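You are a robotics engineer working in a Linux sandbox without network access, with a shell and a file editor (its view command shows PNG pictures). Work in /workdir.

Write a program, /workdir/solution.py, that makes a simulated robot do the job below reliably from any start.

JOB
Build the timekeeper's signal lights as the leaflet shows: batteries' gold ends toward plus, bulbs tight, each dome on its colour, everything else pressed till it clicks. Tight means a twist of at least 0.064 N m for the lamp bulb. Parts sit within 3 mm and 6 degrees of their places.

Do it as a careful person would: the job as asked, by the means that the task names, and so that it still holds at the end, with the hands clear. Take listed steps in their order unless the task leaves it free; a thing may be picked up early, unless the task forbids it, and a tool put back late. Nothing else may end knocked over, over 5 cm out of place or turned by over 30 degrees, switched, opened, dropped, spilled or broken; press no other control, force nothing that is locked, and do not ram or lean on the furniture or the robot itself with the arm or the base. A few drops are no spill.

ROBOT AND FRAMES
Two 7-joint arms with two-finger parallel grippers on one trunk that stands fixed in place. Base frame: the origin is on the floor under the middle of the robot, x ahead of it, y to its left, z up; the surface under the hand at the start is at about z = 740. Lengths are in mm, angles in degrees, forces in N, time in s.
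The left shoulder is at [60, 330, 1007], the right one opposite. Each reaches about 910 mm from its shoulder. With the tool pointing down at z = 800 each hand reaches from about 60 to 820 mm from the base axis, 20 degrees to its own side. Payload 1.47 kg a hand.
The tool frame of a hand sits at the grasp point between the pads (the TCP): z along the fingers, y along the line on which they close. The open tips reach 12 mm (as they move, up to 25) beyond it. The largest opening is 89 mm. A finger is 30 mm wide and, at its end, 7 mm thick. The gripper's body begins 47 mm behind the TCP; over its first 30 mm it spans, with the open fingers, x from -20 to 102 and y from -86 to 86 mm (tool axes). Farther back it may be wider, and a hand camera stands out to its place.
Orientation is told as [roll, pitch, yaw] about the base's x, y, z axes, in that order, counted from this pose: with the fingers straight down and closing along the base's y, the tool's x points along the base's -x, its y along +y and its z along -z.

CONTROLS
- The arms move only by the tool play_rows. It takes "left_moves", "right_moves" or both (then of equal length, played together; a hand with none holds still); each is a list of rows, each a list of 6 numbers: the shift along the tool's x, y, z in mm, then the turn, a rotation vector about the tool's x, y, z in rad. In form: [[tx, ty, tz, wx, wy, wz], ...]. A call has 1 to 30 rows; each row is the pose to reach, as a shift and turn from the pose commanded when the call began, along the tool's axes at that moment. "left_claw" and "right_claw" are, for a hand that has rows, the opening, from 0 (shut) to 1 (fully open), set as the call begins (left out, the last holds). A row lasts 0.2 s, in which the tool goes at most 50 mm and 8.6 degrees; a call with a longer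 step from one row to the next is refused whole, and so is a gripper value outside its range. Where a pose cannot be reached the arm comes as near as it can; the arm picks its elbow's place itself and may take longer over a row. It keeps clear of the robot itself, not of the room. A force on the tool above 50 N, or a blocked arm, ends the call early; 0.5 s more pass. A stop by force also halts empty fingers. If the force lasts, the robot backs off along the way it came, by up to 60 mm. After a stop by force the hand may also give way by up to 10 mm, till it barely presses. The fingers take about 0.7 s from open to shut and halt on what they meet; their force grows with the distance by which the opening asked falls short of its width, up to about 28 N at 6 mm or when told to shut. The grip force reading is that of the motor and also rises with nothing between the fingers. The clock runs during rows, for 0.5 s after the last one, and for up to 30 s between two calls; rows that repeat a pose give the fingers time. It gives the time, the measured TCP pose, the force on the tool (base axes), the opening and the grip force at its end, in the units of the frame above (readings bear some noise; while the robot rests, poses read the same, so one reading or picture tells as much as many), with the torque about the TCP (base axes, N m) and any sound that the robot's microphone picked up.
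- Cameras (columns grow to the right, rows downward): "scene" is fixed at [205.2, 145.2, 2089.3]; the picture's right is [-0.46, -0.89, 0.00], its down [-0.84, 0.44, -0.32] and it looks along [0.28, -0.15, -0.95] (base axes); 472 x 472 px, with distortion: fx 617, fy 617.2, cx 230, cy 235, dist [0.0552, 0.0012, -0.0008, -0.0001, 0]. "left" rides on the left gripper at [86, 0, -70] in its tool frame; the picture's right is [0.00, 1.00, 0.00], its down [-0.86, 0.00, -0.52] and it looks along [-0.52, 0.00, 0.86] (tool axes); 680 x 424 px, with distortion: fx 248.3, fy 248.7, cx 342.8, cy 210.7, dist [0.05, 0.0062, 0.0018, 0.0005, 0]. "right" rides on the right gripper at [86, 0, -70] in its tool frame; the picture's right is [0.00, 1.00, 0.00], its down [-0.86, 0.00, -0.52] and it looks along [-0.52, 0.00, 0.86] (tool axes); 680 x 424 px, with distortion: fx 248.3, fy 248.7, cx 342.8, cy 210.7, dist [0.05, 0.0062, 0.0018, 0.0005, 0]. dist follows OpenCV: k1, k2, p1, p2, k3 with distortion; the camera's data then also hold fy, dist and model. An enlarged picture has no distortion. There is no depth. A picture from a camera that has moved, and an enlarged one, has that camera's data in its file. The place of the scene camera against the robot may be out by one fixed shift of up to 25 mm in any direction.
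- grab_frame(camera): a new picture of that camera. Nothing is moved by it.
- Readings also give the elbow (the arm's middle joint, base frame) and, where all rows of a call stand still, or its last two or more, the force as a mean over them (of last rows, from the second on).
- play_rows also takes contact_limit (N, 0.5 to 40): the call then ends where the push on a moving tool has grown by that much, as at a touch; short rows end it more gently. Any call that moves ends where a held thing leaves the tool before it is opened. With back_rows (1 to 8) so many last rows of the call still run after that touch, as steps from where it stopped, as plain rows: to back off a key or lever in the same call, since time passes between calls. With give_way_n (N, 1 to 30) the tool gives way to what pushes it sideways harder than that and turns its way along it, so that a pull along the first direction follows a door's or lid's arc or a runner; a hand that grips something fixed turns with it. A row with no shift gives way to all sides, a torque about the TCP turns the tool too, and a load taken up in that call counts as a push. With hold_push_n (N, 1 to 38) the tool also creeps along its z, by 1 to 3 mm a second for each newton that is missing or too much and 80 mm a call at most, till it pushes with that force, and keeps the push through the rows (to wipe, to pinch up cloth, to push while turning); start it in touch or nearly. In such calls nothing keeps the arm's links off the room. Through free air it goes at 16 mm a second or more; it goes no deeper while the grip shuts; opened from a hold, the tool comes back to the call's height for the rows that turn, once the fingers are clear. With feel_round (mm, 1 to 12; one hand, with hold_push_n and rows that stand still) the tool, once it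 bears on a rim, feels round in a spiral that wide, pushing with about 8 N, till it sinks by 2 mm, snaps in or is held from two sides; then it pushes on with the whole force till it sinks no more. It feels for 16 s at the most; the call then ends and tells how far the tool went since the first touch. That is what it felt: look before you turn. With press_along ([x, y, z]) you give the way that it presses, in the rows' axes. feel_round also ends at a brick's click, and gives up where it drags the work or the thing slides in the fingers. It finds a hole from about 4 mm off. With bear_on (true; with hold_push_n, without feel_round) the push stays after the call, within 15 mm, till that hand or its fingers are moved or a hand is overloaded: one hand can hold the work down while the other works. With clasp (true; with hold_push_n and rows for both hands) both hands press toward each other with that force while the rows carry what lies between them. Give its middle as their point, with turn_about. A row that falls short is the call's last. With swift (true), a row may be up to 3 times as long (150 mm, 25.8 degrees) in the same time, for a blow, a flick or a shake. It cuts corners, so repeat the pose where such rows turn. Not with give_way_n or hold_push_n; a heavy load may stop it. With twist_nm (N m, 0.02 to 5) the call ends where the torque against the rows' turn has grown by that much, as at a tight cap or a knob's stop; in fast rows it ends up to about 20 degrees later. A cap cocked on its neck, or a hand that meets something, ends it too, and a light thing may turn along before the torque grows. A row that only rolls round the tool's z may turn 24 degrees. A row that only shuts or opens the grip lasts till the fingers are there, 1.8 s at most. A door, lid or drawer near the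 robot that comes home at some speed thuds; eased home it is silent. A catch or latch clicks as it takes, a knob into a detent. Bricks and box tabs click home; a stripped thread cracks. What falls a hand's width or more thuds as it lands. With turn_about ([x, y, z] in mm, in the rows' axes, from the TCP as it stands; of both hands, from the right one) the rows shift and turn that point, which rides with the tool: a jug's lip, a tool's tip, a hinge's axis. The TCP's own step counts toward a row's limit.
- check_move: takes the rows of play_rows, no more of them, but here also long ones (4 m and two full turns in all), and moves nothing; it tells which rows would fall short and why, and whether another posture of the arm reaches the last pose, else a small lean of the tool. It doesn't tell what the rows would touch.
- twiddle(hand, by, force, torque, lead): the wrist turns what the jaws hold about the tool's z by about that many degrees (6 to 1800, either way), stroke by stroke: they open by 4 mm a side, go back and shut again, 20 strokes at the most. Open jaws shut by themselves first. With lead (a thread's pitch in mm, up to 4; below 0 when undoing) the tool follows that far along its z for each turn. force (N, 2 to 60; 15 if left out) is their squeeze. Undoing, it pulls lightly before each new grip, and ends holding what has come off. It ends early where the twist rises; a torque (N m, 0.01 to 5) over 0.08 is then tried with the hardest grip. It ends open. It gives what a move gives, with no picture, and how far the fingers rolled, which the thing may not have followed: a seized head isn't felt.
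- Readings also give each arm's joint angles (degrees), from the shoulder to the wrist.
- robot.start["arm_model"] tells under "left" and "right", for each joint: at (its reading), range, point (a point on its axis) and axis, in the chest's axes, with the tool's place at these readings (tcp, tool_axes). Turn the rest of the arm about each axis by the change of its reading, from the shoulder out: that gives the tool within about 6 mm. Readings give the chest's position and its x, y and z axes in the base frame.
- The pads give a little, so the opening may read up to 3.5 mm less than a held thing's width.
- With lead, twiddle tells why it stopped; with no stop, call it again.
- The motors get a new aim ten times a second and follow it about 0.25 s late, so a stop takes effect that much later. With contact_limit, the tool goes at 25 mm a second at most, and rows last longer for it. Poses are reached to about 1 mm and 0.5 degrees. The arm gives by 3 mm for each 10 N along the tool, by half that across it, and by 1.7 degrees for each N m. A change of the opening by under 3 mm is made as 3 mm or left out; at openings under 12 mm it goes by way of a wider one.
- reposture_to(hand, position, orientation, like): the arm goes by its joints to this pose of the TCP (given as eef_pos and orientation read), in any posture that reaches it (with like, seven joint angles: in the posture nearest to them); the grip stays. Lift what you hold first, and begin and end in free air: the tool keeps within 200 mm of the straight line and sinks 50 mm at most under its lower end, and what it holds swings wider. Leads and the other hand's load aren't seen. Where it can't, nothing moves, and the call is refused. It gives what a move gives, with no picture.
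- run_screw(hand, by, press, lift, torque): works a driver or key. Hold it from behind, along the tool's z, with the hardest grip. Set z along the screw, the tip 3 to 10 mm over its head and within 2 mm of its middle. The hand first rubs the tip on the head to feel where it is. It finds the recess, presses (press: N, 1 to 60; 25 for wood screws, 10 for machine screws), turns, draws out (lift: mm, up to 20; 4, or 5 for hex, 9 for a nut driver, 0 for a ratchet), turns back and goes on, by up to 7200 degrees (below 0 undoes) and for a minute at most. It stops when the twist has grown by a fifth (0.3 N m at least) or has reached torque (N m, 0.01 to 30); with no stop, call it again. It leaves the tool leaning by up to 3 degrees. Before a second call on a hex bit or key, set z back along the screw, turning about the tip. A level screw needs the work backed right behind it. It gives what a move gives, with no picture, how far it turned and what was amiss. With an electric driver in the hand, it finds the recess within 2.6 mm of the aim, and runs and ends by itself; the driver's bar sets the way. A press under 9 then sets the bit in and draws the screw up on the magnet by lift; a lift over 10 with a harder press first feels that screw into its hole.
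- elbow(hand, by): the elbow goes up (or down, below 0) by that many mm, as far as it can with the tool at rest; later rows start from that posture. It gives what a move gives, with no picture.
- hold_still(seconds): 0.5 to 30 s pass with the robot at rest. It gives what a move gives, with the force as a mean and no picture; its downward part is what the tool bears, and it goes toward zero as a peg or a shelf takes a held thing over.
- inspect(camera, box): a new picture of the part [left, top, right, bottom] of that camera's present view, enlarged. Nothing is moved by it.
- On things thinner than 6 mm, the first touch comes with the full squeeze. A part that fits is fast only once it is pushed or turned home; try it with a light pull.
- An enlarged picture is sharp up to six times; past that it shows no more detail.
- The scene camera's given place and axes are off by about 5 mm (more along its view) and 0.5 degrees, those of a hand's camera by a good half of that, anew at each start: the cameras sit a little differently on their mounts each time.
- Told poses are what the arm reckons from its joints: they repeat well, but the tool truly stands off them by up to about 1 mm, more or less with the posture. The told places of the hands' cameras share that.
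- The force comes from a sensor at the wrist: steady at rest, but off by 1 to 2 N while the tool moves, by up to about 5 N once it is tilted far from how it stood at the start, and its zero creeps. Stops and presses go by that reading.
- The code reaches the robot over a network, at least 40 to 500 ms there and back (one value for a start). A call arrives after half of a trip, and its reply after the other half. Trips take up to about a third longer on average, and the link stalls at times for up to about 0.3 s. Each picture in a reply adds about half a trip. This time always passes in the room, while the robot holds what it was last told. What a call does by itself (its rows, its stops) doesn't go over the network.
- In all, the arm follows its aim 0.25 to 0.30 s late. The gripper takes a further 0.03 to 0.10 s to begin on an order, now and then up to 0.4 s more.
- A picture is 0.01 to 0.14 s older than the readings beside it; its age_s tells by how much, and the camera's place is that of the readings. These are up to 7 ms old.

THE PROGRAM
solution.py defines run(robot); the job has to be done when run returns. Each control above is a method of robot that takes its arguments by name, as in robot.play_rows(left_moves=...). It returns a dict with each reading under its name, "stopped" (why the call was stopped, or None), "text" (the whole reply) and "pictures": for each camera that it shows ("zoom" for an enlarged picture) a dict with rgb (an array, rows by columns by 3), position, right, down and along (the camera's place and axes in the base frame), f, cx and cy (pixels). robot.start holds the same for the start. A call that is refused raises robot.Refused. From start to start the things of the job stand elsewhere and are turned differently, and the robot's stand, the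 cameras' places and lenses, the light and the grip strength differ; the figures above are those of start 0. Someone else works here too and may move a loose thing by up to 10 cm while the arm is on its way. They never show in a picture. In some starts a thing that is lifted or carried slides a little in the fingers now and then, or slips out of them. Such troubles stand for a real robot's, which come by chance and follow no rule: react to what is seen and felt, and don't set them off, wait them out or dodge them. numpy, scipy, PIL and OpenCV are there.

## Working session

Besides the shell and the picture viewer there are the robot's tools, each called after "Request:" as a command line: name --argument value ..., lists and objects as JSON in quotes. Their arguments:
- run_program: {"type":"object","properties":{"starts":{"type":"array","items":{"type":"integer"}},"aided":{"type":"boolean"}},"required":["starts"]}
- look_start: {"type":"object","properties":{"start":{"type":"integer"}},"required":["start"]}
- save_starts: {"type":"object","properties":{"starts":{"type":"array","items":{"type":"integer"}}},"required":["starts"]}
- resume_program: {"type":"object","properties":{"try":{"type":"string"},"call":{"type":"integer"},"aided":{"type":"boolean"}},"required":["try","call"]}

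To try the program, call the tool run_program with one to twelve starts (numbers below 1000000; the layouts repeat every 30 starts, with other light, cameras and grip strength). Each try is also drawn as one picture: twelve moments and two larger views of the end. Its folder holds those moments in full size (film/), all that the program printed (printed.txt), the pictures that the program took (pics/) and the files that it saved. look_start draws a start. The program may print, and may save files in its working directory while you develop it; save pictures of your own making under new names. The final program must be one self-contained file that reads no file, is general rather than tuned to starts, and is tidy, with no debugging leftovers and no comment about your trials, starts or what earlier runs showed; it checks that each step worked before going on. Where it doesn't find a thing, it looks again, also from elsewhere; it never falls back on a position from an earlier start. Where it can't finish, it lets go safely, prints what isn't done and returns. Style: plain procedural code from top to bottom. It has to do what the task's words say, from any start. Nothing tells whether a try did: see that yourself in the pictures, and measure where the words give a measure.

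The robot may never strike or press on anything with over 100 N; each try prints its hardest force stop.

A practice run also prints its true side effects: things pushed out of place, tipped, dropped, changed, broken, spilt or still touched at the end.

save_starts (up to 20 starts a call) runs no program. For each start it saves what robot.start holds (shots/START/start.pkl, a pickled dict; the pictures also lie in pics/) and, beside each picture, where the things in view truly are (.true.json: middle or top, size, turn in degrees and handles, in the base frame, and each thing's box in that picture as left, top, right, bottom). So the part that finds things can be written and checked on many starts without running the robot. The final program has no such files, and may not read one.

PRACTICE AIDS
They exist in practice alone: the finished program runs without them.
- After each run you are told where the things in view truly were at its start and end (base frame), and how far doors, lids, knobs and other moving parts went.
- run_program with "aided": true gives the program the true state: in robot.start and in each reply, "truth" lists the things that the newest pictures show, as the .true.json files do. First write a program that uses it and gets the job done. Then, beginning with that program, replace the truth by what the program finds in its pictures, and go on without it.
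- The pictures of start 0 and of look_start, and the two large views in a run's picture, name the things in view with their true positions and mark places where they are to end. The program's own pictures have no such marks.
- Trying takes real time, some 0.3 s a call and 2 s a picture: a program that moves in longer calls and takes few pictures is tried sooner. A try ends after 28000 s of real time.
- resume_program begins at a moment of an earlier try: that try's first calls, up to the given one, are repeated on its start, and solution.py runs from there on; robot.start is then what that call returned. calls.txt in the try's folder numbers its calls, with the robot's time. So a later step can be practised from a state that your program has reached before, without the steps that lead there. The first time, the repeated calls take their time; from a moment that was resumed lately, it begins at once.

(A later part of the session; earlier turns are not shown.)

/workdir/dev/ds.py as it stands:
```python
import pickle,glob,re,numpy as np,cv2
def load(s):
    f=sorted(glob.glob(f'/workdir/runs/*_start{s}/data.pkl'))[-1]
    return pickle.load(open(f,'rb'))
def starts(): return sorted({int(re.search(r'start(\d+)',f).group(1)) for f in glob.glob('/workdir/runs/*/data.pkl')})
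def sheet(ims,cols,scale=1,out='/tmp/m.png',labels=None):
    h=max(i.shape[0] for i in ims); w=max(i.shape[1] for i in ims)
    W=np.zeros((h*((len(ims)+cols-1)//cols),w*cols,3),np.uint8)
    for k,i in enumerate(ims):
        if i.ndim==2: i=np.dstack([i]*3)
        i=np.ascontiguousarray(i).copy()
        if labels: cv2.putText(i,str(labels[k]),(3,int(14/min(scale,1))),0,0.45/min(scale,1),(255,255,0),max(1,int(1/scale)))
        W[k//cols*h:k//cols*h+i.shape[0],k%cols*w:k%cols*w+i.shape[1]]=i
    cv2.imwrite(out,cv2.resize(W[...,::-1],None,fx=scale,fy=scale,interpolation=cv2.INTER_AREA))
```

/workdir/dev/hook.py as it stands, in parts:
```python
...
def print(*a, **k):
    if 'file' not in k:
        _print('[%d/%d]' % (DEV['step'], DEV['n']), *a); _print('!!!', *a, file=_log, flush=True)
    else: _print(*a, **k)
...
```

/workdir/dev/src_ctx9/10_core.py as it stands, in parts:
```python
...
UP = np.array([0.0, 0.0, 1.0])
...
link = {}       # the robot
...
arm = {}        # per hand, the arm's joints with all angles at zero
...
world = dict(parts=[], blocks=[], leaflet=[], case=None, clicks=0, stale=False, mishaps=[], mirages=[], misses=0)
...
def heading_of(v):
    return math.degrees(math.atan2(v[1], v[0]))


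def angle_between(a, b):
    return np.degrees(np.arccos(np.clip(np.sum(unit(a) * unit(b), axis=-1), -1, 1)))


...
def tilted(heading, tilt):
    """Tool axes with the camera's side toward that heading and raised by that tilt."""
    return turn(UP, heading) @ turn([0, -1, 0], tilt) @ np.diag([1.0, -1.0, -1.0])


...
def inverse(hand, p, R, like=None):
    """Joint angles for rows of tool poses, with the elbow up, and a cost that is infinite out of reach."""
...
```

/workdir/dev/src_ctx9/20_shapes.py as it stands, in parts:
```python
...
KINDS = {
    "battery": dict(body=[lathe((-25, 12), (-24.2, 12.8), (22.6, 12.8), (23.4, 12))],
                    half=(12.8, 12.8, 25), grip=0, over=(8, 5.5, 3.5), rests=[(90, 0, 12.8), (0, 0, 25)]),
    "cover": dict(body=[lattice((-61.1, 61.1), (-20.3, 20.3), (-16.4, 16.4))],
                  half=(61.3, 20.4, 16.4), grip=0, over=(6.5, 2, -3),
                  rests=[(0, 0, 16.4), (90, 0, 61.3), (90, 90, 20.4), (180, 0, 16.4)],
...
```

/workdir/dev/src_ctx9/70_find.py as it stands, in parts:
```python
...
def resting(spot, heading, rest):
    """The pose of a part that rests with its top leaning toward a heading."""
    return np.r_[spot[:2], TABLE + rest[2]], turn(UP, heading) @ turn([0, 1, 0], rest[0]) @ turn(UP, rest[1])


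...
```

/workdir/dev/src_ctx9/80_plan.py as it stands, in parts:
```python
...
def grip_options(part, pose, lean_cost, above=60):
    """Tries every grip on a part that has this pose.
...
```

```bash
cd /workdir; grep -n "STEP 2" runs/038_start2011/log.txt; sed -n '/STEP 2/,$p' runs/038_start2011/log.txt | cut -c1-260 | head -70
```

```text
177:STEP 2 cover white call 117 real 397
STEP 2 cover white call 117 real 397
  #118 219s go_to_view/travel repo l [731.4 165.2 862.3] F[ 0.   0.4 -0.4] op 0.0   J22,40,-7,81,-12,46,55
    fit fit_loose cover d[-0.3 -0.4 -0.1] rot 0.0 edge 0.99 seen 1.00 
    fit fit_loose cover d[-0.   0.  -0.1] rot 0.0 edge 0.99 seen 1.00 
  PLAN cover [781.6 194.  756.2] cost 26 left to_seat True lean 15/15 [646.4   3.6 795. ]
  #120 222s close_in/set_opening play l [731.4 165.1 862.2] F[ 0.5 -0.3  0.3] op 61.1   J22,40,-7,81,-13,46,55
  #121 225s close_in/travel repo l [768.  200.9 859.6] F[ 0.1 -0.3 -0.2] op 61.1   J2,57,8,50,7,68,-76
  #122 226s close_in/travel repo l [780.9 198.2 824.2] F[-0.1 -0.7  1. ] op 61.1   J2,64,8,42,7,68,-76
  #123 227s close_in/travel play l [781.  198.2 822.9] F[-0.3 -0.2  0.1] op 61.1   J2,65,8,42,7,68,-76
    fit fit_loose cover d[-0.   0.  -0.1] rot 0.0 edge 0.50 seen 1.00 
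    fit close_in cover d[0. 0. 0.] rot 0.0 edge 0.00 seen 1.00 
!!! Setback: the cover is not between the fingers
  #125 229s <module>/recover play l [779.7 199.1 899.5] F[-0.3  0.  -0.2] op 61.1   J3,66,8,26,6,82,-74
  #126 232s go_to_view/travel repo l [731.3 223.2 862. ] F[ 0.5 -0.7 -0.2] op 61.1   J3,35,4,91,7,35,-28
    fit fit_loose cover d[-2.6 -0.5 -0. ] rot 0.0 edge 0.06 seen 1.00 
  #128 234s go_to_view/travel repo l [750.5 319.5 862.6] F[ 0.1 -0.1 -0.1] op 61.1   J-5,38,5,86,10,39,-38
  #129 236s go_to_view/travel play l [750.6 321.1 862.5] F[ 0.2 -0.2  0.1] op 61.1   J-6,38,5,86,10,39,-38
    fit fit_loose cover d[ 0.2  0.2 -0.1] rot 0.0 edge 1.00 seen 1.00 
    fit fit_loose cover d[ 0.  -0.  -0.1] rot 0.0 edge 1.00 seen 1.00 
  PLAN cover [801.4 291.8 756.2] cost inf left to_seat True lean 165/165 [646.4   3.6 795. ]
  #131 242s pluck/set_opening play l [750.6 321.  862.4] F[ 0.2 -0.4  0. ] op 50.0   J-6,38,5,86,10,39,-38
!!! Setback: a pose is out of reach
  #132 244s <module>/recover play l [750.4 320.7 899.9] F[ 0.1 -0.5 -0.1] op 50.0   J-6,35,5,84,9,43,-37
  #133 245s go_to_view/travel repo l [751.  321.4 862.3] F[-0.5 -0.1  0.2] op 50.0   J-6,38,6,86,9,39,-38
    fit fit_loose cover d[-0.  -0.1 -0.1] rot 0.0 edge 1.00 seen 1.00 
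    fit fit_loose cover d[ 0.  -0.1 -0.1] rot 0.0 edge 1.00 seen 1.00 
  PLAN cover [801.3 291.7 756.1] cost inf left to_seat True lean 165/165 [646.4   3.6 795. ]
!!! Setback: a pose is out of reach
  #135 251s <module>/recover play l [750.8 321.2 899.9] F[ 0.4 -0.3 -0.1] op 50.0   J-6,35,5,84,9,44,-37
  #136 252s go_to_view/travel repo l [750.8 320.8 861.3] F[ 0.2 -0.2 -0.1] op 50.0   J-6,38,6,86,9,39,-38
    fit fit_loose cover d[ 0.4 -0.  -0.1] rot 0.0 edge 1.00 seen 1.00 
    fit fit_loose cover d[ 0.  -0.  -0.1] rot 0.0 edge 1.00 seen 1.00 
  PLAN cover [801.7 291.7 756.1] cost inf left to_seat True lean 165/165 [646.4   3.6 795. ]
!!! Setback: a pose is out of reach
  #138 258s <module>/recover play l [750.6 321.  900.7] F[ 0.   0.  -0.1] op 50.0   J-6,35,5,84,9,44,-37
  #139 259s go_to_view/travel repo l [751.4 320.8 861.3] F[ 0.3 -0.1  0.2] op 50.0   J-6,38,6,86,9,39,-38
    fit fit_loose cover d[-0.2  0.1 -0.1] rot 0.0 edge 1.00 seen 1.00 
    fit fit_loose cover d[ 0.  -0.  -0.1] rot 0.0 edge 1.00 seen 1.00 
  PLAN cover [801.5 291.8 756.2] cost inf left to_seat True lean 165/165 [646.4   3.6 795. ]
!!! Setback: a pose is out of reach
  #141 266s <module>/recover play l [750.8 320.8 901. ] F[-0.1 -0.1 -0.1] op 50.0   J-6,35,6,84,9,44,-37
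  #142 267s go_to_view/travel repo l [751.4 320.6 862.4] F[ 0.6 -0.3 -0.1] op 50.0   J-6,38,6,86,9,39,-38
    fit fit_loose cover d[-0.6  0.2 -0.1] rot 0.0 edge 0.94 seen 1.00 
    fit fit_loose cover d[ 0.  -0.  -0.1] rot 0.0 edge 0.92 seen 1.00 
  PLAN cover [800.9 292.1 756.2] cost inf left to_seat True lean 165/165 [646.4   3.6 795. ]
!!! Setback: a pose is out of reach
  #144 273s <module>/recover play l [751.  320.9 899.2] F[ 0.2 -0.1 -0.1] op 50.0   J-6,35,6,84,9,44,-37
  #145 274s go_to_view/travel repo l [750.3 320.8 861.6] F[ 0.1 -0.1 -0.1] op 50.0   J-6,38,6,86,9,39,-38
    fit fit_loose cover d[ 0.7 -0.3 -0.1] rot 0.0 edge 1.00 seen 1.00 
    fit fit_loose cover d[ 0.  -0.1 -0.1] rot 0.0 edge 1.00 seen 1.00 
  PLAN cover [801.6 291.8 756.1] cost inf left to_seat True lean 165/165 [646.4   3.6 795. ]
!!! Setback: a pose is out of reach
  #147 280s <module>/recover play l [750.  321.6 901. ] F[ 0.1 -0.2  0.1] op 50.0   J-6,35,6,84,9,44,-37
  #148 281s go_to_view/travel repo l [750.6 320.9 861.8] F[ 0.  -0.1 -0.1] op 50.0   J-6,38,6,86,9,39,-38
    fit fit_loose cover d[ 0.1  0.1 -0.1] rot 0.0 edge 1.00 seen 1.00 
    fit fit_loose cover d[ 0.  -0.  -0.1] rot 0.0 edge 1.00 seen 1.00 
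  PLAN cover [801.7 291.9 756.2] cost inf left to_seat True lean 165/165 [646.4   3.6 795. ]
!!! Setback: a pose is out of reach
  #150 288s <module>/recover play l [750.5 321.  900.6] F[ 0.3 -0.1  0. ] op 50.0   J-6,35,6,84,8,44,-37
  #151 289s go_to_view/travel repo l [751.  321.  861.4] F[ 0.2  0.  -0.2] op 50.0   J-6,38,6,86,9,39,-38
    fit fit_loose cover d[-0.  -0.1 -0.1] rot 0.0 edge 1.00 seen 1.00 
    fit fit_loose cover d[ 0.  -0.  -0.1] rot 0.0 edge 1.00 seen 1.00 
  PLAN cover [801.6 291.8 756.1] cost inf left to_seat True lean 165/165 [646.4   3.6 795. ]
!!! Setback: a pose is out of reach
  #153 295s <module>/recover play l [751.3 321.2 900.6] F[ 0.1 -0.2  0. ] op 50.0   J-6,35,6,84,8,44,-37
  #154 296s go_to_view/travel repo l [751.2 320.7 861.8] F[ 0.  -0.2  0.2] op 50.0   J-6,38,6,86,9,39,-38
    fit fit_loose cover d[ 0.   0.1 -0.1] rot 0.0 edge 1.00 seen 1.00 
    fit fit_loose cover d[ 0.  -0.  -0.1] rot 0.0 edge 1.00 seen 1.00 
  PLAN cover [801.6 291.8 756.2] cost inf left to_seat True lean 165/165 [646.4   3.6 795. ]
!!! Setback: a pose is out of reach
```

```bash
cd /workdir; sed -n '/STEP 12/,$p' runs/038_start2019/log.txt | grep -v "    fit " | cut -c1-220 | head -150
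```

```text
STEP 12 dome red call 482 real 1309
  #483 1123s go_to_view/travel repo l [849.2 380.8 858. ] F[0.9 0.1 0.6] op 0.0   J-13,58,11,56,14,41,-48
  PLAN dome [915.7 340.6 767.1] cost inf left to_seat True lean 105/165 [706.    2.3 811.5]
!!! pluck dome False
!!! drag dome
  #485 1137s stroke/travel repo l [893.4 340.2 863. ] F[ 0.9 -0.1  0.7] op 0.0   J0,62,0,52,0,28,-30
  #486 1140s drag_clear/stroke play l [893.5 339.9 823.1] F[ 0.9 -0.1  1.9] op 0.0 {'contact_limit': 3} ['stopped in row 11 (left hand): the force on the tool changed by as much as was asked; the commanded pose now l'] J
  #487 1141s drag_clear/stroke play l [893.5 340.  822.9] F[ 0.9 -0.1  2.6] op 0.0   J0,66,0,52,0,24,-30
  #488 1148s drag_clear/stroke play l [859.5 398.1 822.1] F[ 1.2 -0.2  0.7] op 0.0 {'contact_limit': 8}  J-7,57,4,69,0,17,-37
  #489 1151s drag_clear/stroke play l [859.8 398.2 867.2] F[ 0.8 -0.3  0.7] op 0.0   J-7,53,4,69,0,21,-37
  #490 1153s stroke/set_opening play l [859.7 398.2 866.7] F[ 0.9 -0.4  0.7] op 60.1   J-7,53,4,69,0,21,-37
  #491 1154s go_to_view/travel repo l [843.3 365.  873.5] F[1.2 0.  0.1] op 60.1   J-2,60,0,45,1,54,-3
  PLAN dome [910.9 342.5 766.9] cost inf left to_seat True lean 105/165 [706.    2.3 811.5]
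!!! drag dome
  #493 1168s stroke/set_opening play l [843.2 364.9 873.4] F[0.8 0.2 0.1] op 0.0   J-2,60,0,46,1,54,-3
  #494 1169s stroke/travel repo l [888.9 341.7 863.2] F[ 1.  -0.1  0.8] op 0.0   J-1,61,1,55,-2,27,-14
  #495 1172s drag_clear/stroke play l [889.2 340.7 823.1] F[ 0.9 -0.3  1.9] op 0.0 {'contact_limit': 3} ['stopped in row 12 (left hand): the force on the tool changed by as much as was asked; the commanded pose now l'] J
  #496 1174s drag_clear/stroke play l [888.5 340.9 823.1] F[ 1.8 -0.3  2.6] op 0.0   J-1,64,0,55,-2,23,-14
  #497 1180s drag_clear/stroke play l [840.9 389.6 822.3] F[ 1.3 -0.5  0.7] op 0.0 {'contact_limit': 8}  J-7,53,4,77,-1,13,-19
  #498 1183s drag_clear/stroke play l [840.6 389.8 866.2] F[ 1.1 -0.2  0.6] op 0.0   J-7,48,4,77,-1,17,-19
  #499 1185s stroke/set_opening play l [840.6 389.5 866. ] F[1.2 0.  0.8] op 60.1   J-8,48,4,77,-1,17,-20
  #500 1187s go_to_view/travel repo l [832.9 362.4 873.1] F[1.2 0.1 0.5] op 60.1   J-2,56,0,53,0,51,-3
  #502 1189s go_to_view/travel repo l [852.1 331.5 872.8] F[0.9 0.1 0. ] op 60.1   J0,66,0,36,0,59,0
  PLAN dome [910.7 331.4 767. ] cost inf left to_seat True lean 105/165 [706.    2.3 811.5]
!!! pluck dome False
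!!! drag dome
  #504 1201s stroke/set_opening play l [852.  331.6 872.8] F[ 0.9 -0.3  0. ] op 0.0   J0,66,0,36,0,58,0
  #505 1203s stroke/travel repo l [888.9 330.1 863.8] F[ 1.2 -0.3  0.9] op 0.0   J0,61,1,55,-1,27,-44
  #506 1206s drag_clear/stroke play l [889.  330.4 820.4] F[1.1 0.1 1.4] op 0.0 {'contact_limit': 3} ['stopped in row 12 (left hand): the force on the tool changed by as much as was asked; the commanded pose now l'] J0,6
  #507 1208s drag_clear/stroke play l [888.8 329.4 820. ] F[1.5 0.3 2.2] op 0.0   J0,65,1,55,-2,23,-43
  #508 1214s drag_clear/stroke play l [871.1 395.1 818.9] F[ 1.1 -0.4  0.7] op 0.0 {'contact_limit': 8}  J-8,60,5,63,-1,20,-50
  #509 1217s drag_clear/stroke play l [871.1 395.1 864.1] F[ 1.1 -0.3  0.7] op 0.0   J-8,56,5,63,-1,24,-50
  #510 1219s stroke/set_opening play l [871.2 395.2 864.1] F[ 1.2 -0.2  0.6] op 60.1   J-8,56,5,63,-1,24,-50
  #511 1221s go_to_view/travel repo l [844.7 358.9 872.8] F[0.9 0.2 0.3] op 60.1   J-1,61,-1,44,2,55,-2
  PLAN dome [907.7 334.3 767. ] cost 173 left to_seat False lean 41/30 [420.  -40.  766.8]
  #513 1233s close_in/set_opening play l [844.8 358.9 872.9] F[0.7 0.2 0.2] op 74.0   J-1,61,-1,44,2,55,-3
  #514 1234s close_in/travel repo l [885.9 367.1 860.2] F[0.9 0.3 1.2] op 74.0   J-13,64,15,51,21,33,-5
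  #515 1236s close_in/travel repo l [897.9 367.4 827.6] F[0.4 0.4 0.7] op 74.0   J-11,73,14,40,20,35,-5
  #517 1238s bring/take play l [898.9 362.3 818.7] F[1.1 0.4 0.7] op 68.0   J-11,74,14,39,20,35,-5
  #518 1240s bring/take play l [903.1 342.7 784.2] F[0.7 0.1 1.1] op 68.0 {'contact_limit': 6}  J-8,81,14,32,19,34,-3
  #519 1242s bring/take play l [903.1 342.5 784.2] F[0.7 0.1 1.1] op 53.2   J-8,81,14,32,19,34,-3
  #520 1245s bring/take play l [903.  342.8 833.4] F[1.  0.3 0.6] op 53.2   J-9,73,13,38,19,36,-2
  #521 1246s lay_down/travel repo l [861.6 342.8 950. ] F[0.9 0.4 0.5] op 53.2   J-13,49,14,63,21,35,-1
  #522 1249s lay_down/travel repo l [417.9 -37.9 949.7] F[0.8 0.5 0.1] op 53.2   J47,-6,-1,139,-1,17,1
  #523 1250s lay_down/travel repo l [417.4 -38.  824.9] F[0.5 0.5 0.3] op 53.2   J47,12,-2,143,-4,-6,4
  #524 1252s lay_down/travel play l [417.9 -38.2 825.6] F[0.5 0.5 0.4] op 53.2   J47,12,-2,143,-4,-6,4
  #526 1254s bring/lay_down play l [418.8 -38.6 796.3] F[ 0.8  0.7 -0.1] op 53.2   J48,17,-3,143,-4,-10,4
  #527 1257s bring/lay_down play l [419.2 -39.5 786.4] F[0.5 0.5 1. ] op 53.2 {'contact_limit': 4} ['stopped in row 13 (left hand): the force on the tool changed by as much as was asked; the commanded pose now l'] J48,19
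  #528 1259s lay_down/let_go play l [419.2 -39.5 786.4] F[0.6 0.2 0.5] op 68.4   J48,19,-3,142,-4,-12,4
  #529 1261s lay_down/let_go play l [418.8 -39.1 831.5] F[0.6 0.3 0.4] op 68.4   J47,11,-2,143,-4,-4,4
!!! Setback: no grip takes the dome to its seat
  #530 1263s <module>/recover play l [419.  -39.3 900.2] F[0.5 0.4 0.5] op 68.4   J45,0,0,141,-1,7,2
  #531 1266s go_to_view/travel repo l [420.3  18.8 872.5] F[ 0.7  0.4 -0.1] op 68.4   J36,2,0,134,27,34,-75
  PLAN dome [414.9 -45.6 766.7] cost 43 right to_seat True lean 30/60 [706.    2.3 811.5]
  #533 1269s close_in/set_opening play r [ 230.3 -619.7 1030. ] F[-0.5  0.1 -0.5] op 73.6   J-60,-28,0,133,0,75,0
  #534 1271s park/travel repo l [476.3 377.8 958.3] F[0.7 0.4 0. ] op 68.4   J-11,-12,0,133,14,55,-37
  #535 1273s park/travel repo l [ 229.7  619.9 1030.3] F[0.7 0.2 0. ] op 68.4   J-60,-28,0,133,0,74,0
  #536 1276s close_in/travel repo r [418.9 -50.1 860.3] F[-0.5  0.1 -0.5] op 73.6   J19,12,6,121,31,60,52
  #537 1278s close_in/travel repo r [418.4 -49.4 825.5] F[-0.4 -0.1 -0.7] op 73.6   J19,16,6,122,32,55,49
  #539 1280s bring/take play r [418.1 -50.7 815.1] F[-0.4  0.3 -0.4] op 67.6   J19,17,6,123,33,54,48
  #540 1283s bring/take play r [418.2 -51.1 774.7] F[-0.4  0.1 -0.3] op 67.6 {'contact_limit': 6}  J19,23,7,123,34,49,45
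  #541 1284s bring/take play r [418.3 -51.2 774.9] F[-0.4  0.2 -0.3] op 53.6   J19,23,7,123,34,49,45
  #542 1287s bring/take play r [417.3 -49.8 824.6] F[-0.5 -0.1 -0.6] op 53.6   J19,16,7,122,32,55,49
  #543 1289s travel_above/travel repo r [417.2 -49.6 950.2] F[-0.3  0.1 -1. ] op 53.6   J18,5,6,116,29,72,58
  #544 1291s travel_above/travel repo r [609.6 -58.5 902.8] F[-0.5  0.  -0.8] op 53.6   J18,17,7,114,10,24,31
  #545 1293s travel_above/travel repo r [693.6  -4.7 949.6] F[-0.3  0.2 -0.8] op 53.6   J22,30,3,112,-5,-22,1
  #546 1294s travel_above/travel repo r [697.8  -1.5 931.7] F[-0.5  0.1 -0.6] op 53.6   J23,33,3,111,-4,-24,0
  #547 1295s travel_above/travel play r [697.9  -1.7 931.9] F[-0.5  0.1 -0.7] op 53.6   J23,33,3,111,-4,-24,0
    case ok=True d[-1.1 -0.6] dyaw -0.01 
  #550 1298s set_in_seat/line_up play r [697.1  -1.9 886.5] F[-0.4  0.1 -0.6] op 53.6   J24,39,2,110,-3,-29,0
    case ok=True d[-0.2 -0.3] dyaw 0.08 
  #553 1300s set_in_seat/line_up play r [698.   -2.1 886.5] F[-0.5  0.  -0.7] op 53.6   J24,39,2,110,-3,-29,0
  #554 1306s bring/set_in_seat play r [698.6  -2.1 822.5] F[-0.3  0.1 -0.3] op 53.6 {'contact_limit': 5} ['stopped in row 23 (right hand): the force on the tool changed by as much as was asked; the commanded pose now '] 
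    height over 5.9
  #555 1318s bring/set_in_seat play r [696.2  -5.2 819. ] F[-0.8 -0.1  1.7] op 53.6 {'hold_push_n': 12, 'feel_round': 4} ['the right tool went since the first touch: [-2.0, -3.2, -3.7]', 'stopped in row 5 (right hand): i
    height over 2.7
  #556 1320s set_in_seat/let_go play r [696.5  -5.2 817.9] F[-0.6 -0.1 -0.5] op 67.6   J24,50,2,107,-3,-39,0
  #557 1322s set_in_seat/let_go play r [696.7  -6.  863. ] F[-0.6  0.1 -0.5] op 67.6   J23,43,2,110,-3,-35,0
  #558 1323s press_home/set_opening play r [696.8  -5.9 863.1] F[-0.5  0.  -0.5] op 70.9   J23,43,2,110,-3,-35,0
  #559 1325s press_home/travel repo r [669.  -20.1 949.7] F[-0.3  0.2 -0.5] op 70.9   J22,27,3,120,-4,-29,1
  #560 1328s press_home/travel repo r [692.2  -4.5 949.6] F[-0.9 -0.1 -0.5] op 70.9   J27,50,-1,47,1,76,41
  #561 1329s press_home/travel repo r [702.3   0.6 920. ] F[-0.8 -0.1 -0.5] op 70.9   J27,54,0,44,1,74,41
    case ok=True d[ 1.4 -0.9] dyaw -0.20 
  #564 1332s <module>/press_home play r [702.9  -0.3 885.5] F[-0.7  0.  -0.4] op 0.0   J27,54,0,50,1,68,41
  #565 1336s <module>/press_home play r [704.2  -0.1 870.9] F[-1.1 -0.1  0. ] op 0.0 {'contact_limit': 5} ['stopped in row 13 (right hand): the force on the tool changed by as much as was asked; the commanded pose now ']
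  #566 1338s <module>/press_home play r [705.7   0.6 870.3] F[-2.5 -0.5 14.8] op 0.0 {'hold_push_n': 15}  J27,54,0,52,1,65,41
  #567 1341s <module>/press_home play r [703.4  -0.6 869.5] F[-2.  -0.3 26.4] op 0.0 {'hold_push_n': 27} ['heard: snap'] J27,53,0,55,1,63,41
  #568 1344s press_home/ease_off play r [701.   -2.2 869.1] F[0.6 0.8 2.2] op 0.0 {'hold_push_n': 1.5}  J27,54,0,53,1,66,41
  #569 1345s <module>/press_home play r [700.5  -2.2 908. ] F[-0.7  0.  -0.8] op 0.0   J27,54,0,47,1,73,41
  #570 1347s finish/recover play r [700.4  -2.4 917.9] F[-0.7 -0.1 -0.6] op 0.0   J27,54,0,45,1,74,41
  #571 1348s park/travel repo r [ 591.8 -489.8 1041.3] F[-0.7 -0.1 -0.4] op 0.0   J-15,12,-1,89,0,74,20
  #572 1351s park/travel repo r [ 231.4 -619.7 1030. ] F[-0.8  0.  -0.6] op 0.0   J-60,-27,0,132,0,75,0
  #573 1353s park/travel play r [ 230.3 -619.8 1030. ] F[-0.7 -0.1 -0.7] op 0.0   J-60,-27,0,132,0,75,0
!!! end clock 1353 real 1534
```

```bash
cd /workdir; cat dev/vv.py; ls runs/038_start2011/*.pkl | tail -14; cat > /tmp/t1.py <<'EOF'
__name__='x'; exec(open('/workdir/dev/vv.py').read())
import pickle
np.set_printoptions(precision=1, suppress=True, linewidth=200)
def load(run, step):
    st = pickle.load(open('/workdir/runs/%s/state%d.pkl' % (run, step), 'rb'))
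    for k in ('world', 'held', 'aim', 'arm', 'mount', 'reading', 'balance'):
        globals()[k].clear(); globals()[k].update(st[k])
    link.update(lens=st['lens'], working=st['working'], goal=None)
for run, step in (('038_start2011', 2), ('038_start2019', 12)):
    load(run, step)
    print(run, 'leaflet', world['leaflet'])
    for b in world['blocks']: print(' block', b[0], b[2], heading_of(b[1][:,0]))
    for p in world['parts']: print(' ', p['kind'], p['pose'][0], p['pose'][1][:,2], p['seat'])
EOF
python3 /tmp/t1.py
```

```text
exec(open('/workdir/dev/off0.py').read())
_BAL={}
def set_balance(run):
    if run not in _BAL:
        balance.update({h:np.ones(3,np.float32) for h in HANDS}); V=[]
        for f in sorted(glob.glob('/workdir/runs/%s/v*.pkl'%run))[:6]:
            v=pickle.load(open(f,'rb'))['view']; v['rgb']=cv2.imdecode(v['png'],1); V.append(v)
        if len({v['hand'] for v in V})==2 and not os.environ.get('NOBAL'): balance_colours(V)
        _BAL[run]=dict(balance)
    balance.update(_BAL[run])
import os
def loadv(run,n):
    set_balance(run)
    d=pickle.load(open('/workdir/runs/%s/v%04d.pkl'%(run,n),'rb')); v=d['view']
    v['rgb']=cv2.imdecode(v['png'],1); return d
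def label(im,t):
    im=np.ascontiguousarray(im); cv2.putText(im,t,(3,14),0,0.5,(255,255,0),1); return im
def montage(ims,cols,path='/tmp/m.png',w=None):
    if w: ims=[cv2.resize(i,(w,int(w*ims[0].shape[0]/ims[0].shape[1])),interpolation=cv2.INTER_AREA) for i in ims]
    ims=list(ims)
    while len(ims)%cols: ims.append(ims[0]*0)
    cv2.imwrite(path,np.vstack([np.hstack(ims[i:i+cols]) for i in range(0,len(ims),cols)])[...,::-1])
if __name__=='__main__':
    ims=[]
    for a in sys.argv[3:]:
        r,n=a.split(':'); 
        if '_' not in r: r=sys.argv[1]+'_start'+r
        d=loadv(r,int(n)); ims.append(label(cv2.resize(d['view']['rgb'],(453,283),interpolation=cv2.INTER_AREA),a+' '+d['who']+'/'+d['by']))
    montage(ims,int(sys.argv[2]))
runs/038_start2011/v0111.pkl
runs/038_start2011/v0112.pkl
runs/038_start2011/v0119.pkl
runs/038_start2011/v0124.pkl
runs/038_start2011/v0127.pkl
runs/038_start2011/v0130.pkl
runs/038_start2011/v0134.pkl
runs/038_start2011/v0137.pkl
runs/038_start2011/v0140.pkl
runs/038_start2011/v0143.pkl
runs/038_start2011/v0146.pkl
runs/038_start2011/v0149.pkl
runs/038_start2011/v0152.pkl
runs/038_start2011/v0155.pkl
038_start2011 leaflet [(array([1015.6,  -16.2,  821.1]), array([[ 0.8, -0. ,  0.6],
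       [ 0. ,  1. ,  0. ],
       [-0.6,  0. ,  0.8]]), array([ 94., 221., 166.]), False)]
 block [611.3 187.5 745. ] [31.4 60.4  5. ] 79.99201965332031
 block [ 634. -206.  750.] [28. 88. 10.] 89.99999999999999
 block [228. 313. 750.] [95. 26. 10.] 89.99999999999999
 block [226. 533. 750.] [77. 28. 10.] 89.99999999999999
  battery [619.1   5.5 793. ] [-1.   0.1  0. ] (-22.5, -43.3, 793.0)
  reflector [ 574.4 -411.2  748. ] [-0. -0.  1.] None
  reflector [ 507.1 -320.9  748. ] [-0. -0.  1.] None
  bulb [ 488.3 -167.4  751.6] [-0.8  0.6  0.2] None
  bulb [ 630.2 -279.5  751.6] [0.9 0.4 0.2] None
  cap [461.3 178.7 749.7] [-0.  0.  1.] None
  dome [794.1  20.7 766.8] [-1.   0.2  0. ] None
  dome [669.7 342.8 766.8] [-0.7  0.7 -0. ] None
  bulb [ 424.5 -327.4  751.6] [-0.9  0.3  0.2] None
  reflector [ 355.6 -167.3  748. ] [ 0. -0.  1.] None
  cover [782.  194.4 756.5] [-0.  0.  1.] None
  battery [673.7   1.8 793. ] [-1.   0.1  0. ] (-77.2, -43.3, 793.0)
  dome [ 790.6 -287.1  766.8] [-0.7 -0.7 -0. ] None
038_start2019 leaflet [(array([1067.6,   85.8,  821.1]), array([[ 0.8, -0. ,  0.6],
       [ 0. ,  1. ,  0. ],
       [-0.6,  0. ,  0.8]]), array([ 94., 221., 166.]), False)]
 block [ 687.  -103.3  750. ] [30.3 89.4 10. ] 88.93909454345703
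 block [651. 279. 745.] [59. 31.  5.] 0.0
  reflector [708.4 166.3 786. ] [0. 0. 1.] (-82.0, 34.7, 786.0)
  dome [708.4 166.3 811.5] [0. 0. 1.] (-82.0, 34.7, 811.5)
  reflector [707.2  84.3 786. ] [0. 0. 1.] (0.0, 34.7, 786.0)
  reflector [706.    2.3 786. ] [0. 0. 1.] (82.0, 34.7, 786.0)
  cap [628.1  11.1 792. ] [0. 0. 1.] (74.3, -43.3, 792.0)
  bulb [707.2  84.3 809. ] [0. 0. 1.] (0.0, 34.7, 809.0)
  cover [629.9 135.3 795. ] [0. 0. 1.] (-49.9, -43.3, 795.0)
  bulb [708.4 166.3 809. ] [0. 0. 1.] (-82.0, 34.7, 809.0)
  battery [630.3 162.6 793. ] [-0. -1.  0.] (-77.2, -43.3, 793.0)
  bulb [706.    2.3 809. ] [0. 0. 1.] (82.0, 34.7, 809.0)
  dome [707.2  84.3 811.5] [0. 0. 1.] (0.0, 34.7, 811.5)
  battery [629.5 107.9 793. ] [-0. -1.  0.] (-22.5, -43.3, 793.0)
  dome [917.7 340.7 766.8] [ 1.   0.1 -0. ] None
```

View /workdir/runs/038_start2011/film.png

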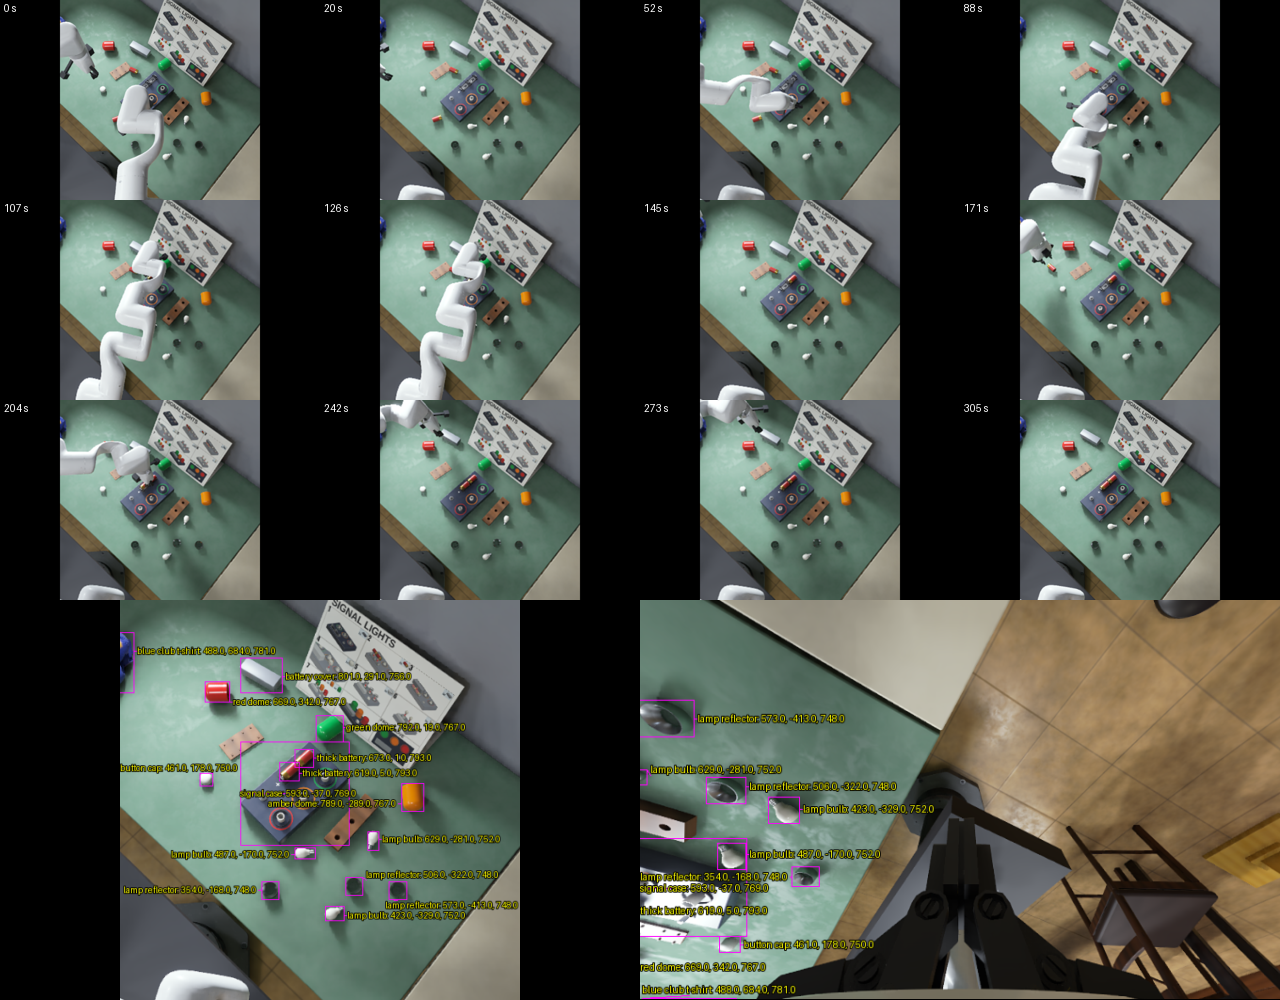

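```bash
cd /workdir; cat dev/off0.py; cat >> /tmp/t1.py <<'EOF'
load('038_start2019', 12)
part = [p for p in world['parts'] if not p['seat']][0]
for x in (900, 908, 916, 930, 950):
  for h in (0, 6, 20, 45, 90):
    pose = resting(np.array([x, 340.]), h, KINDS['dome']['rests'][0])
    o = grip_options(part, pose, 0.3)['left']
    ok = np.isfinite(o[0])
    print(x, h, sorted(set(np.round(angle_between(o[2][ok][:, :, 2], -UP)))))
# reach by lean
for lean in range(0, 76, 5):
    R = tilted(0, lean)
    xs = np.arange(700, 1050, 2.)
    for z in (770, 830):
        p = np.c_[xs, 0*xs+330, 0*xs+z]
        j, c = inverse('left', p, np.tile(R, (len(xs),1,1)))
        print(lean, z, R[:,2], xs[np.isfinite(c)].max() if np.isfinite(c).any() else None, j[np.isfinite(c)][-1] if np.isfinite(c).any() else '', end=' | ')
    print()
print(arm['left']['low'], arm['left']['high'], arm['left']['points'], arm['left']['tool'])
EOF
python3 /tmp/t1.py | tail -60
```

```text
import glob,pickle,time,sys
sys.path.insert(0,'/workdir/dev')
for _f in sorted(glob.glob('/workdir/src/[1-9]*.py')): pass
_src=''.join(open(f).read() for f in sorted(glob.glob('/workdir/src/[1-9]*.py')))
open('/tmp/_sol.py','w').write(_src)
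exec(compile(_src,'/tmp/_sol.py','exec'))
from ds import *
np.set_printoptions(precision=2,suppress=True,linewidth=190)
NAMES={'thick battery':'battery','battery cover':'cover','button cap':'cap','lamp reflector':'reflector','lamp bulb':'bulb','green dome':'dome','amber dome':'dome','red dome':'dome'}
def true_pose(t):
    k=NAMES[t['name']]; c=np.array(t['centre'],float); y=t['yaw']
    if k=='battery': R=turn(UP,y)@turn([0,1,0],90-t['tilt'])
    elif k in('bulb','dome') and t['tilt']>0: R=turn(UP,y)@turn([0,1,0],-t['tilt'])
    else: R=turn(UP,y)
    return c,R
def true_case(T):
    c=[t for t in T if t['name']=='signal case'][0]
    return (np.array(c['centre'][:2]+[0.]),turn(UP,c['yaw']))
def calibrated(s):
    d=load(s); case,m=pickle.load(open('/workdir/dev/cal.pkl','rb'))[s]
    for x in d['data']: x['view']=corrected(x['view'],m[x['view']['hand']])
    world['case']=case; mount.update(m)
    return d
COL={'thick battery':'red and gold','battery cover':'white','button cap':'white','lamp reflector':'grey','lamp bulb':'grey','green dome':'green','amber dome':'amber','red dome':'red'}
def draw(v,pose,pieces,colour,reach=1.5,up=1,crop=None,base=None):
    im=cv2.resize(v['rgb'] if base is None else base,None,fx=up,fy=up,interpolation=cv2.INTER_LINEAR).copy()
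    pts,n,e,w,sc=find_edges(v,pose,pieces,colour,reach)
    U=lambda p:tuple(int(x) for x in np.round((p+.5)*up-.5))
    for p,q,k in zip(project(v,place(pose,pts)),e,w):
        cv2.circle(im,U(q),1,(255,255,0) if k>.5 else(255,0,255),-1); cv2.circle(im,U(p),0,(0,0,255),-1)
    if crop:
        c=np.array(U(project(v,pose[0]))); h=crop*up//2; im=np.pad(im,((h,h),(h,h),(0,0)))
        c=np.clip(c,0,[im.shape[1]-2*h,im.shape[0]-2*h]); im=im[c[1]:c[1]+2*h,c[0]:c[0]+2*h]
    return im
  reflector [706.    2.3 786. ] [0. 0. 1.] (82.0, 34.7, 786.0)
  cap [628.1  11.1 792. ] [0. 0. 1.] (74.3, -43.3, 792.0)
  bulb [707.2  84.3 809. ] [0. 0. 1.] (0.0, 34.7, 809.0)
  cover [629.9 135.3 795. ] [0. 0. 1.] (-49.9, -43.3, 795.0)
  bulb [708.4 166.3 809. ] [0. 0. 1.] (-82.0, 34.7, 809.0)
  battery [630.3 162.6 793. ] [-0. -1.  0.] (-77.2, -43.3, 793.0)
  bulb [706.    2.3 809. ] [0. 0. 1.] (82.0, 34.7, 809.0)
  dome [707.2  84.3 811.5] [0. 0. 1.] (0.0, 34.7, 811.5)
  battery [629.5 107.9 793. ] [-0. -1.  0.] (-22.5, -43.3, 793.0)
  dome [917.7 340.7 766.8] [ 1.   0.1 -0. ] None
900 0 [np.float64(30.0), np.float64(33.0), np.float64(45.0), np.float64(47.0), np.float64(60.0)]
900 6 [np.float64(33.0), np.float64(45.0), np.float64(47.0), np.float64(60.0), np.float64(61.0)]
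900 20 [np.float64(33.0), np.float64(47.0), np.float64(61.0)]
900 45 [np.float64(33.0), np.float64(41.0)]
900 90 [np.float64(30.0), np.float64(33.0)]
908 0 [np.float64(47.0), np.float64(61.0)]
908 6 [np.float64(33.0), np.float64(47.0), np.float64(61.0)]
908 20 [np.float64(41.0)]
908 45 [np.float64(41.0)]
908 90 []
916 0 []
916 6 []
916 20 []
916 45 [np.float64(41.0)]
916 90 []
930 0 []
930 6 []
930 20 []
930 45 []
930 90 []
950 0 []
950 6 []
950 20 []
950 45 []
950 90 []
0 770 [ 0.  0. -1.] 784.0 [-0.  75.9 -0.  28.6 -0.  75.5 -0. ] | 0 830 [ 0.  0. -1.] 780.0 [-0.  70.  -0.  29.6 -0.  80.4 -0. ] | 
5 770 [ 0.1  0.  -1. ] 804.0 [-0.  74.6 -0.  32.2 -0.  68.2 -0. ] | 5 830 [ 0.1  0.  -1. ] 802.0 [-0.  70.7 -0.  29.6 -0.  74.7 -0. ] | 
10 770 [ 0.2  0.  -1. ] 826.0 [-0.  77.9 -0.  27.6 -0.  64.4 -0. ] | 10 830 [ 0.2  0.  -1. ] 824.0 [-0.  72.9 -0.  27.1 -0.  70.  -0. ] | 
15 770 [ 0.3  0.  -1. ] 844.0 [-0.  76.7 -0.  31.8 -0.  56.6 -0. ] | 15 830 [ 0.3  0.  -1. ] 844.0 [-0.  73.  -0.  28.7 -0.  63.3 -0. ] | 
20 770 [ 0.3  0.  -0.9] 862.0 [-0.  77.7 -0.  31.9 -0.  50.4 -0. ] | 20 830 [ 0.3  0.  -0.9] 862.0 [-0.  72.3 -0.  32.1 -0.  55.6 -0. ] | 
25 770 [ 0.4  0.  -0.9] 880.0 [-0.  81.5 -0.  27.3 -0.  46.2 -0. ] | 25 830 [ 0.4  0.  -0.9] 880.0 [-0.  73.8  0.  31.7  0.  49.5 -0. ] | 
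30 770 [ 0.5  0.  -0.9] 894.0 [-0.  81.5  0.  29.9  0.  38.6 -0. ] | 30 830 [ 0.5  0.  -0.9] 896.0 [-0.  74.9  0.  32.2  0.  42.9 -0. ] | 
35 770 [ 0.6  0.  -0.8] 906.0 [-0.  82.   0.  31.8  0.  31.2 -0. ] | 35 830 [ 0.6  0.  -0.8] 912.0 [-0.  79.2  0.  27.1  0.  38.7 -0. ] | 
40 770 [ 0.6  0.  -0.8] 918.0 [-0.  86.1  0.  27.3  0.  26.6 -0. ] | 40 830 [ 0.6  0.  -0.8] 924.0 [-0.  80.2  0.  28.2  0.  31.5 -0. ] | 
45 770 [ 0.7  0.  -0.7] 926.0 [-0.  87.5  0.  27.9  0.  19.6 -0. ] | 45 830 [ 0.7  0.  -0.7] 934.0 [-0.  82.   0.  28.2  0.  24.8 -0. ] | 
50 770 [ 0.8  0.  -0.6] 932.0 [-0.  90.3  0.  26.   0.  13.7 -0. ] | 50 830 [ 0.8  0.  -0.6] 942.0 [-0.  84.9  0.  26.1  0.  19.  -0. ] | 
55 770 [ 0.8  0.  -0.6] 934.0 [-0.  90.3  0.  29.7  0.   5.  -0. ] | 55 830 [ 0.8  0.  -0.6] 946.0 [-0.  84.7  0.  29.9  0.  10.3 -0. ] | 
60 770 [ 0.9  0.  -0.5] 934.0 [-0.  92.1  0.  30.   0.  -2.1 -0. ] | 60 830 [ 0.9  0.  -0.5] 948.0 [-0.  86.3  0.  30.7  0.   3.1 -0. ] | 
65 770 [ 0.9  0.  -0.4] 932.0 [-0.  95.6  0.  27.4 -0.  -7.9 -0. ] | 65 830 [ 0.9  0.  -0.4] 948.0 [-0.  89.1  0.  29.2  0.  -3.3 -0. ] | 
70 770 [ 0.9  0.  -0.3] 926.0 [ -0.   97.    0.   28.5  -0.  -15.6  -0. ] | 70 830 [ 0.9  0.  -0.3] 944.0 [ -0.   90.2   0.   31.   -0.  -11.2  -0. ] | 
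75 770 [ 1.   0.  -0.3] 916.0 [ -0.   97.3  -0.   32.   -0.  -24.3   0. ] | 75 830 [ 1.   0.  -0.3] 938.0 [ -0.   92.5   0.   30.5  -0.  -18.    0. ] | 
[-169. -110. -169.   26. -169.  -89. -169.] [169. 112. 169. 175. 169. 172. 169.] [[  59.9  330.  1007. ]
 [  59.9  330.  1007. ]
 [  59.9  330.  1300. ]
 [ 112.4  330.  1300. ]
 [  34.8  329.9 1642.5]
 [  34.8  329.9 1642.5]
 [ -41.3  329.9 1739.6]] (array([ -41.4,  329.8, 1889.4]), array([[-1., -0., -0.],
       [ 0., -1., -0.],
       [-0., -0.,  1.]]))
```

```bash
cd /workdir; cat > dev/t_moved.py <<'EOF'
__name__='x'; exec(open('/workdir/dev/vv.py').read())
import pickle, re, collections
np.set_printoptions(precision=1, suppress=True, linewidth=200)
def load(run, step):
    st = pickle.load(open('/workdir/runs/%s/state%d.pkl' % (run, step), 'rb'))
    for k in ('world', 'held', 'aim', 'arm', 'mount', 'reading'):
        globals()[k].clear(); globals()[k].update(st[k])
    world.setdefault('mishaps', []); world['mishaps'] = []
    link.update(lens=st['lens'], working=st['working'], goal=None)
def latest():
    best = {}
    for f in sorted(glob.glob('/workdir/runs/0[2-9]*/state0.pkl')):
        r = f.split('/')[-2]; best[int(r.split('start')[1]) % 30] = r
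    return best
EOF
cat > /tmp/t2.py <<'EOF'
exec(open('/workdir/dev/t_moved.py').read())
by = collections.defaultdict(list)
for f in sorted(glob.glob('/workdir/runs/0[3-9]*/state0.pkl')):
    r = f.split('/')[-2]; st = pickle.load(open(f, 'rb')); L = st['world']['leaflet']
    if L:
        m, A, h, _ = L[0]; front = m - A @ [90, 0, 162]
        by[int(r.split('start')[1]) % 30].append('(%.0f %.0f h%.0f a%.1f)' % (front[0], front[1], h[1] - 12, heading_of(A[:, 1]) - 90))
for k in sorted(by): print(k, *by[k])
print(latest())
EOF
python3 /tmp/t2.py
```

```text
0 (798 -86 h208 a0.0)
1 (849 -17 h209 a0.3)
2 (794 93 h209 a-3.3) (793 91 h207 a-3.6)
3 (839 40 h208 a-1.9) (838 39 h207 a-1.7)
4 (798 58 h208 a-0.6) (798 59 h209 a-0.5)
5 (797 33 h209 a0.3) (797 33 h209 a0.3)
6 (799 245 h209 a0.8) (800 246 h210 a0.5) (801 247 h211 a0.8)
7 (844 -93 h211 a-1.1) (843 -94 h210 a-0.8) (843 -93 h209 a-0.8)
8 (836 98 h210 a2.7) (834 97 h209 a2.7)
9 (898 85 h209 a0.0) (901 85 h209 a0.3)
10 (797 34 h208 a0.3) (798 34 h210 a0.0) (797 34 h210 a0.3)
11 (850 35 h209 a0.0) (849 35 h209 a0.3) (850 33 h209 a0.0)
12 (800 -45 h209 a-1.1)
13 (850 -24 h210 a-0.5)
15 (794 -71 h211 a1.1) (795 -70 h210 a0.8)
16 (852 -1 h209 a0.5)
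18 (800 -83 h209 a0.0)
19 (797 34 h210 a0.3)
20 (796 85 h209 a0.0) (798 84 h210 a0.5)
21 (890 157 h209 a0.0) (893 155 h209 a-0.3)
22 (804 -48 h210 a0.5)
23 (801 71 h209 a-0.8) (802 71 h209 a-0.5)
24 (799 -69 h211 a0.8)
25 (797 31 h207 a-0.3) (798 34 h208 a0.0)
26 (804 -71 h211 a0.5)
27 (779 30 h208 a0.3) (780 29 h209 a0.5)
28 (807 61 h209 a-0.3)
29 (852 94 h206 a-0.6)
{10: '038_start2020', 11: '038_start2021', 12: '035_start42', 14: '020_start14', 15: '035_start45', 16: '035_start46', 17: '026_start47', 18: '035_start48', 19: '037_start49', 20: '037_start50', 21: '037_start51', 22: '036_start2002', 23: '037_start53', 24: '036_start2004', 13: '035_start43', 25: '037_start55', 26: '036_start2006', 27: '037_start57', 28: '036_start2008', 29: '036_start2009', 3: '038_start2013', 5: '038_start2015', 6: '038_start2016', 1: '038_start2011', 2: '038_start2012', 8: '038_start2018', 4: '038_start2014', 7: '038_start2017', 9: '038_start2019', 0: '038_start2010'}
```

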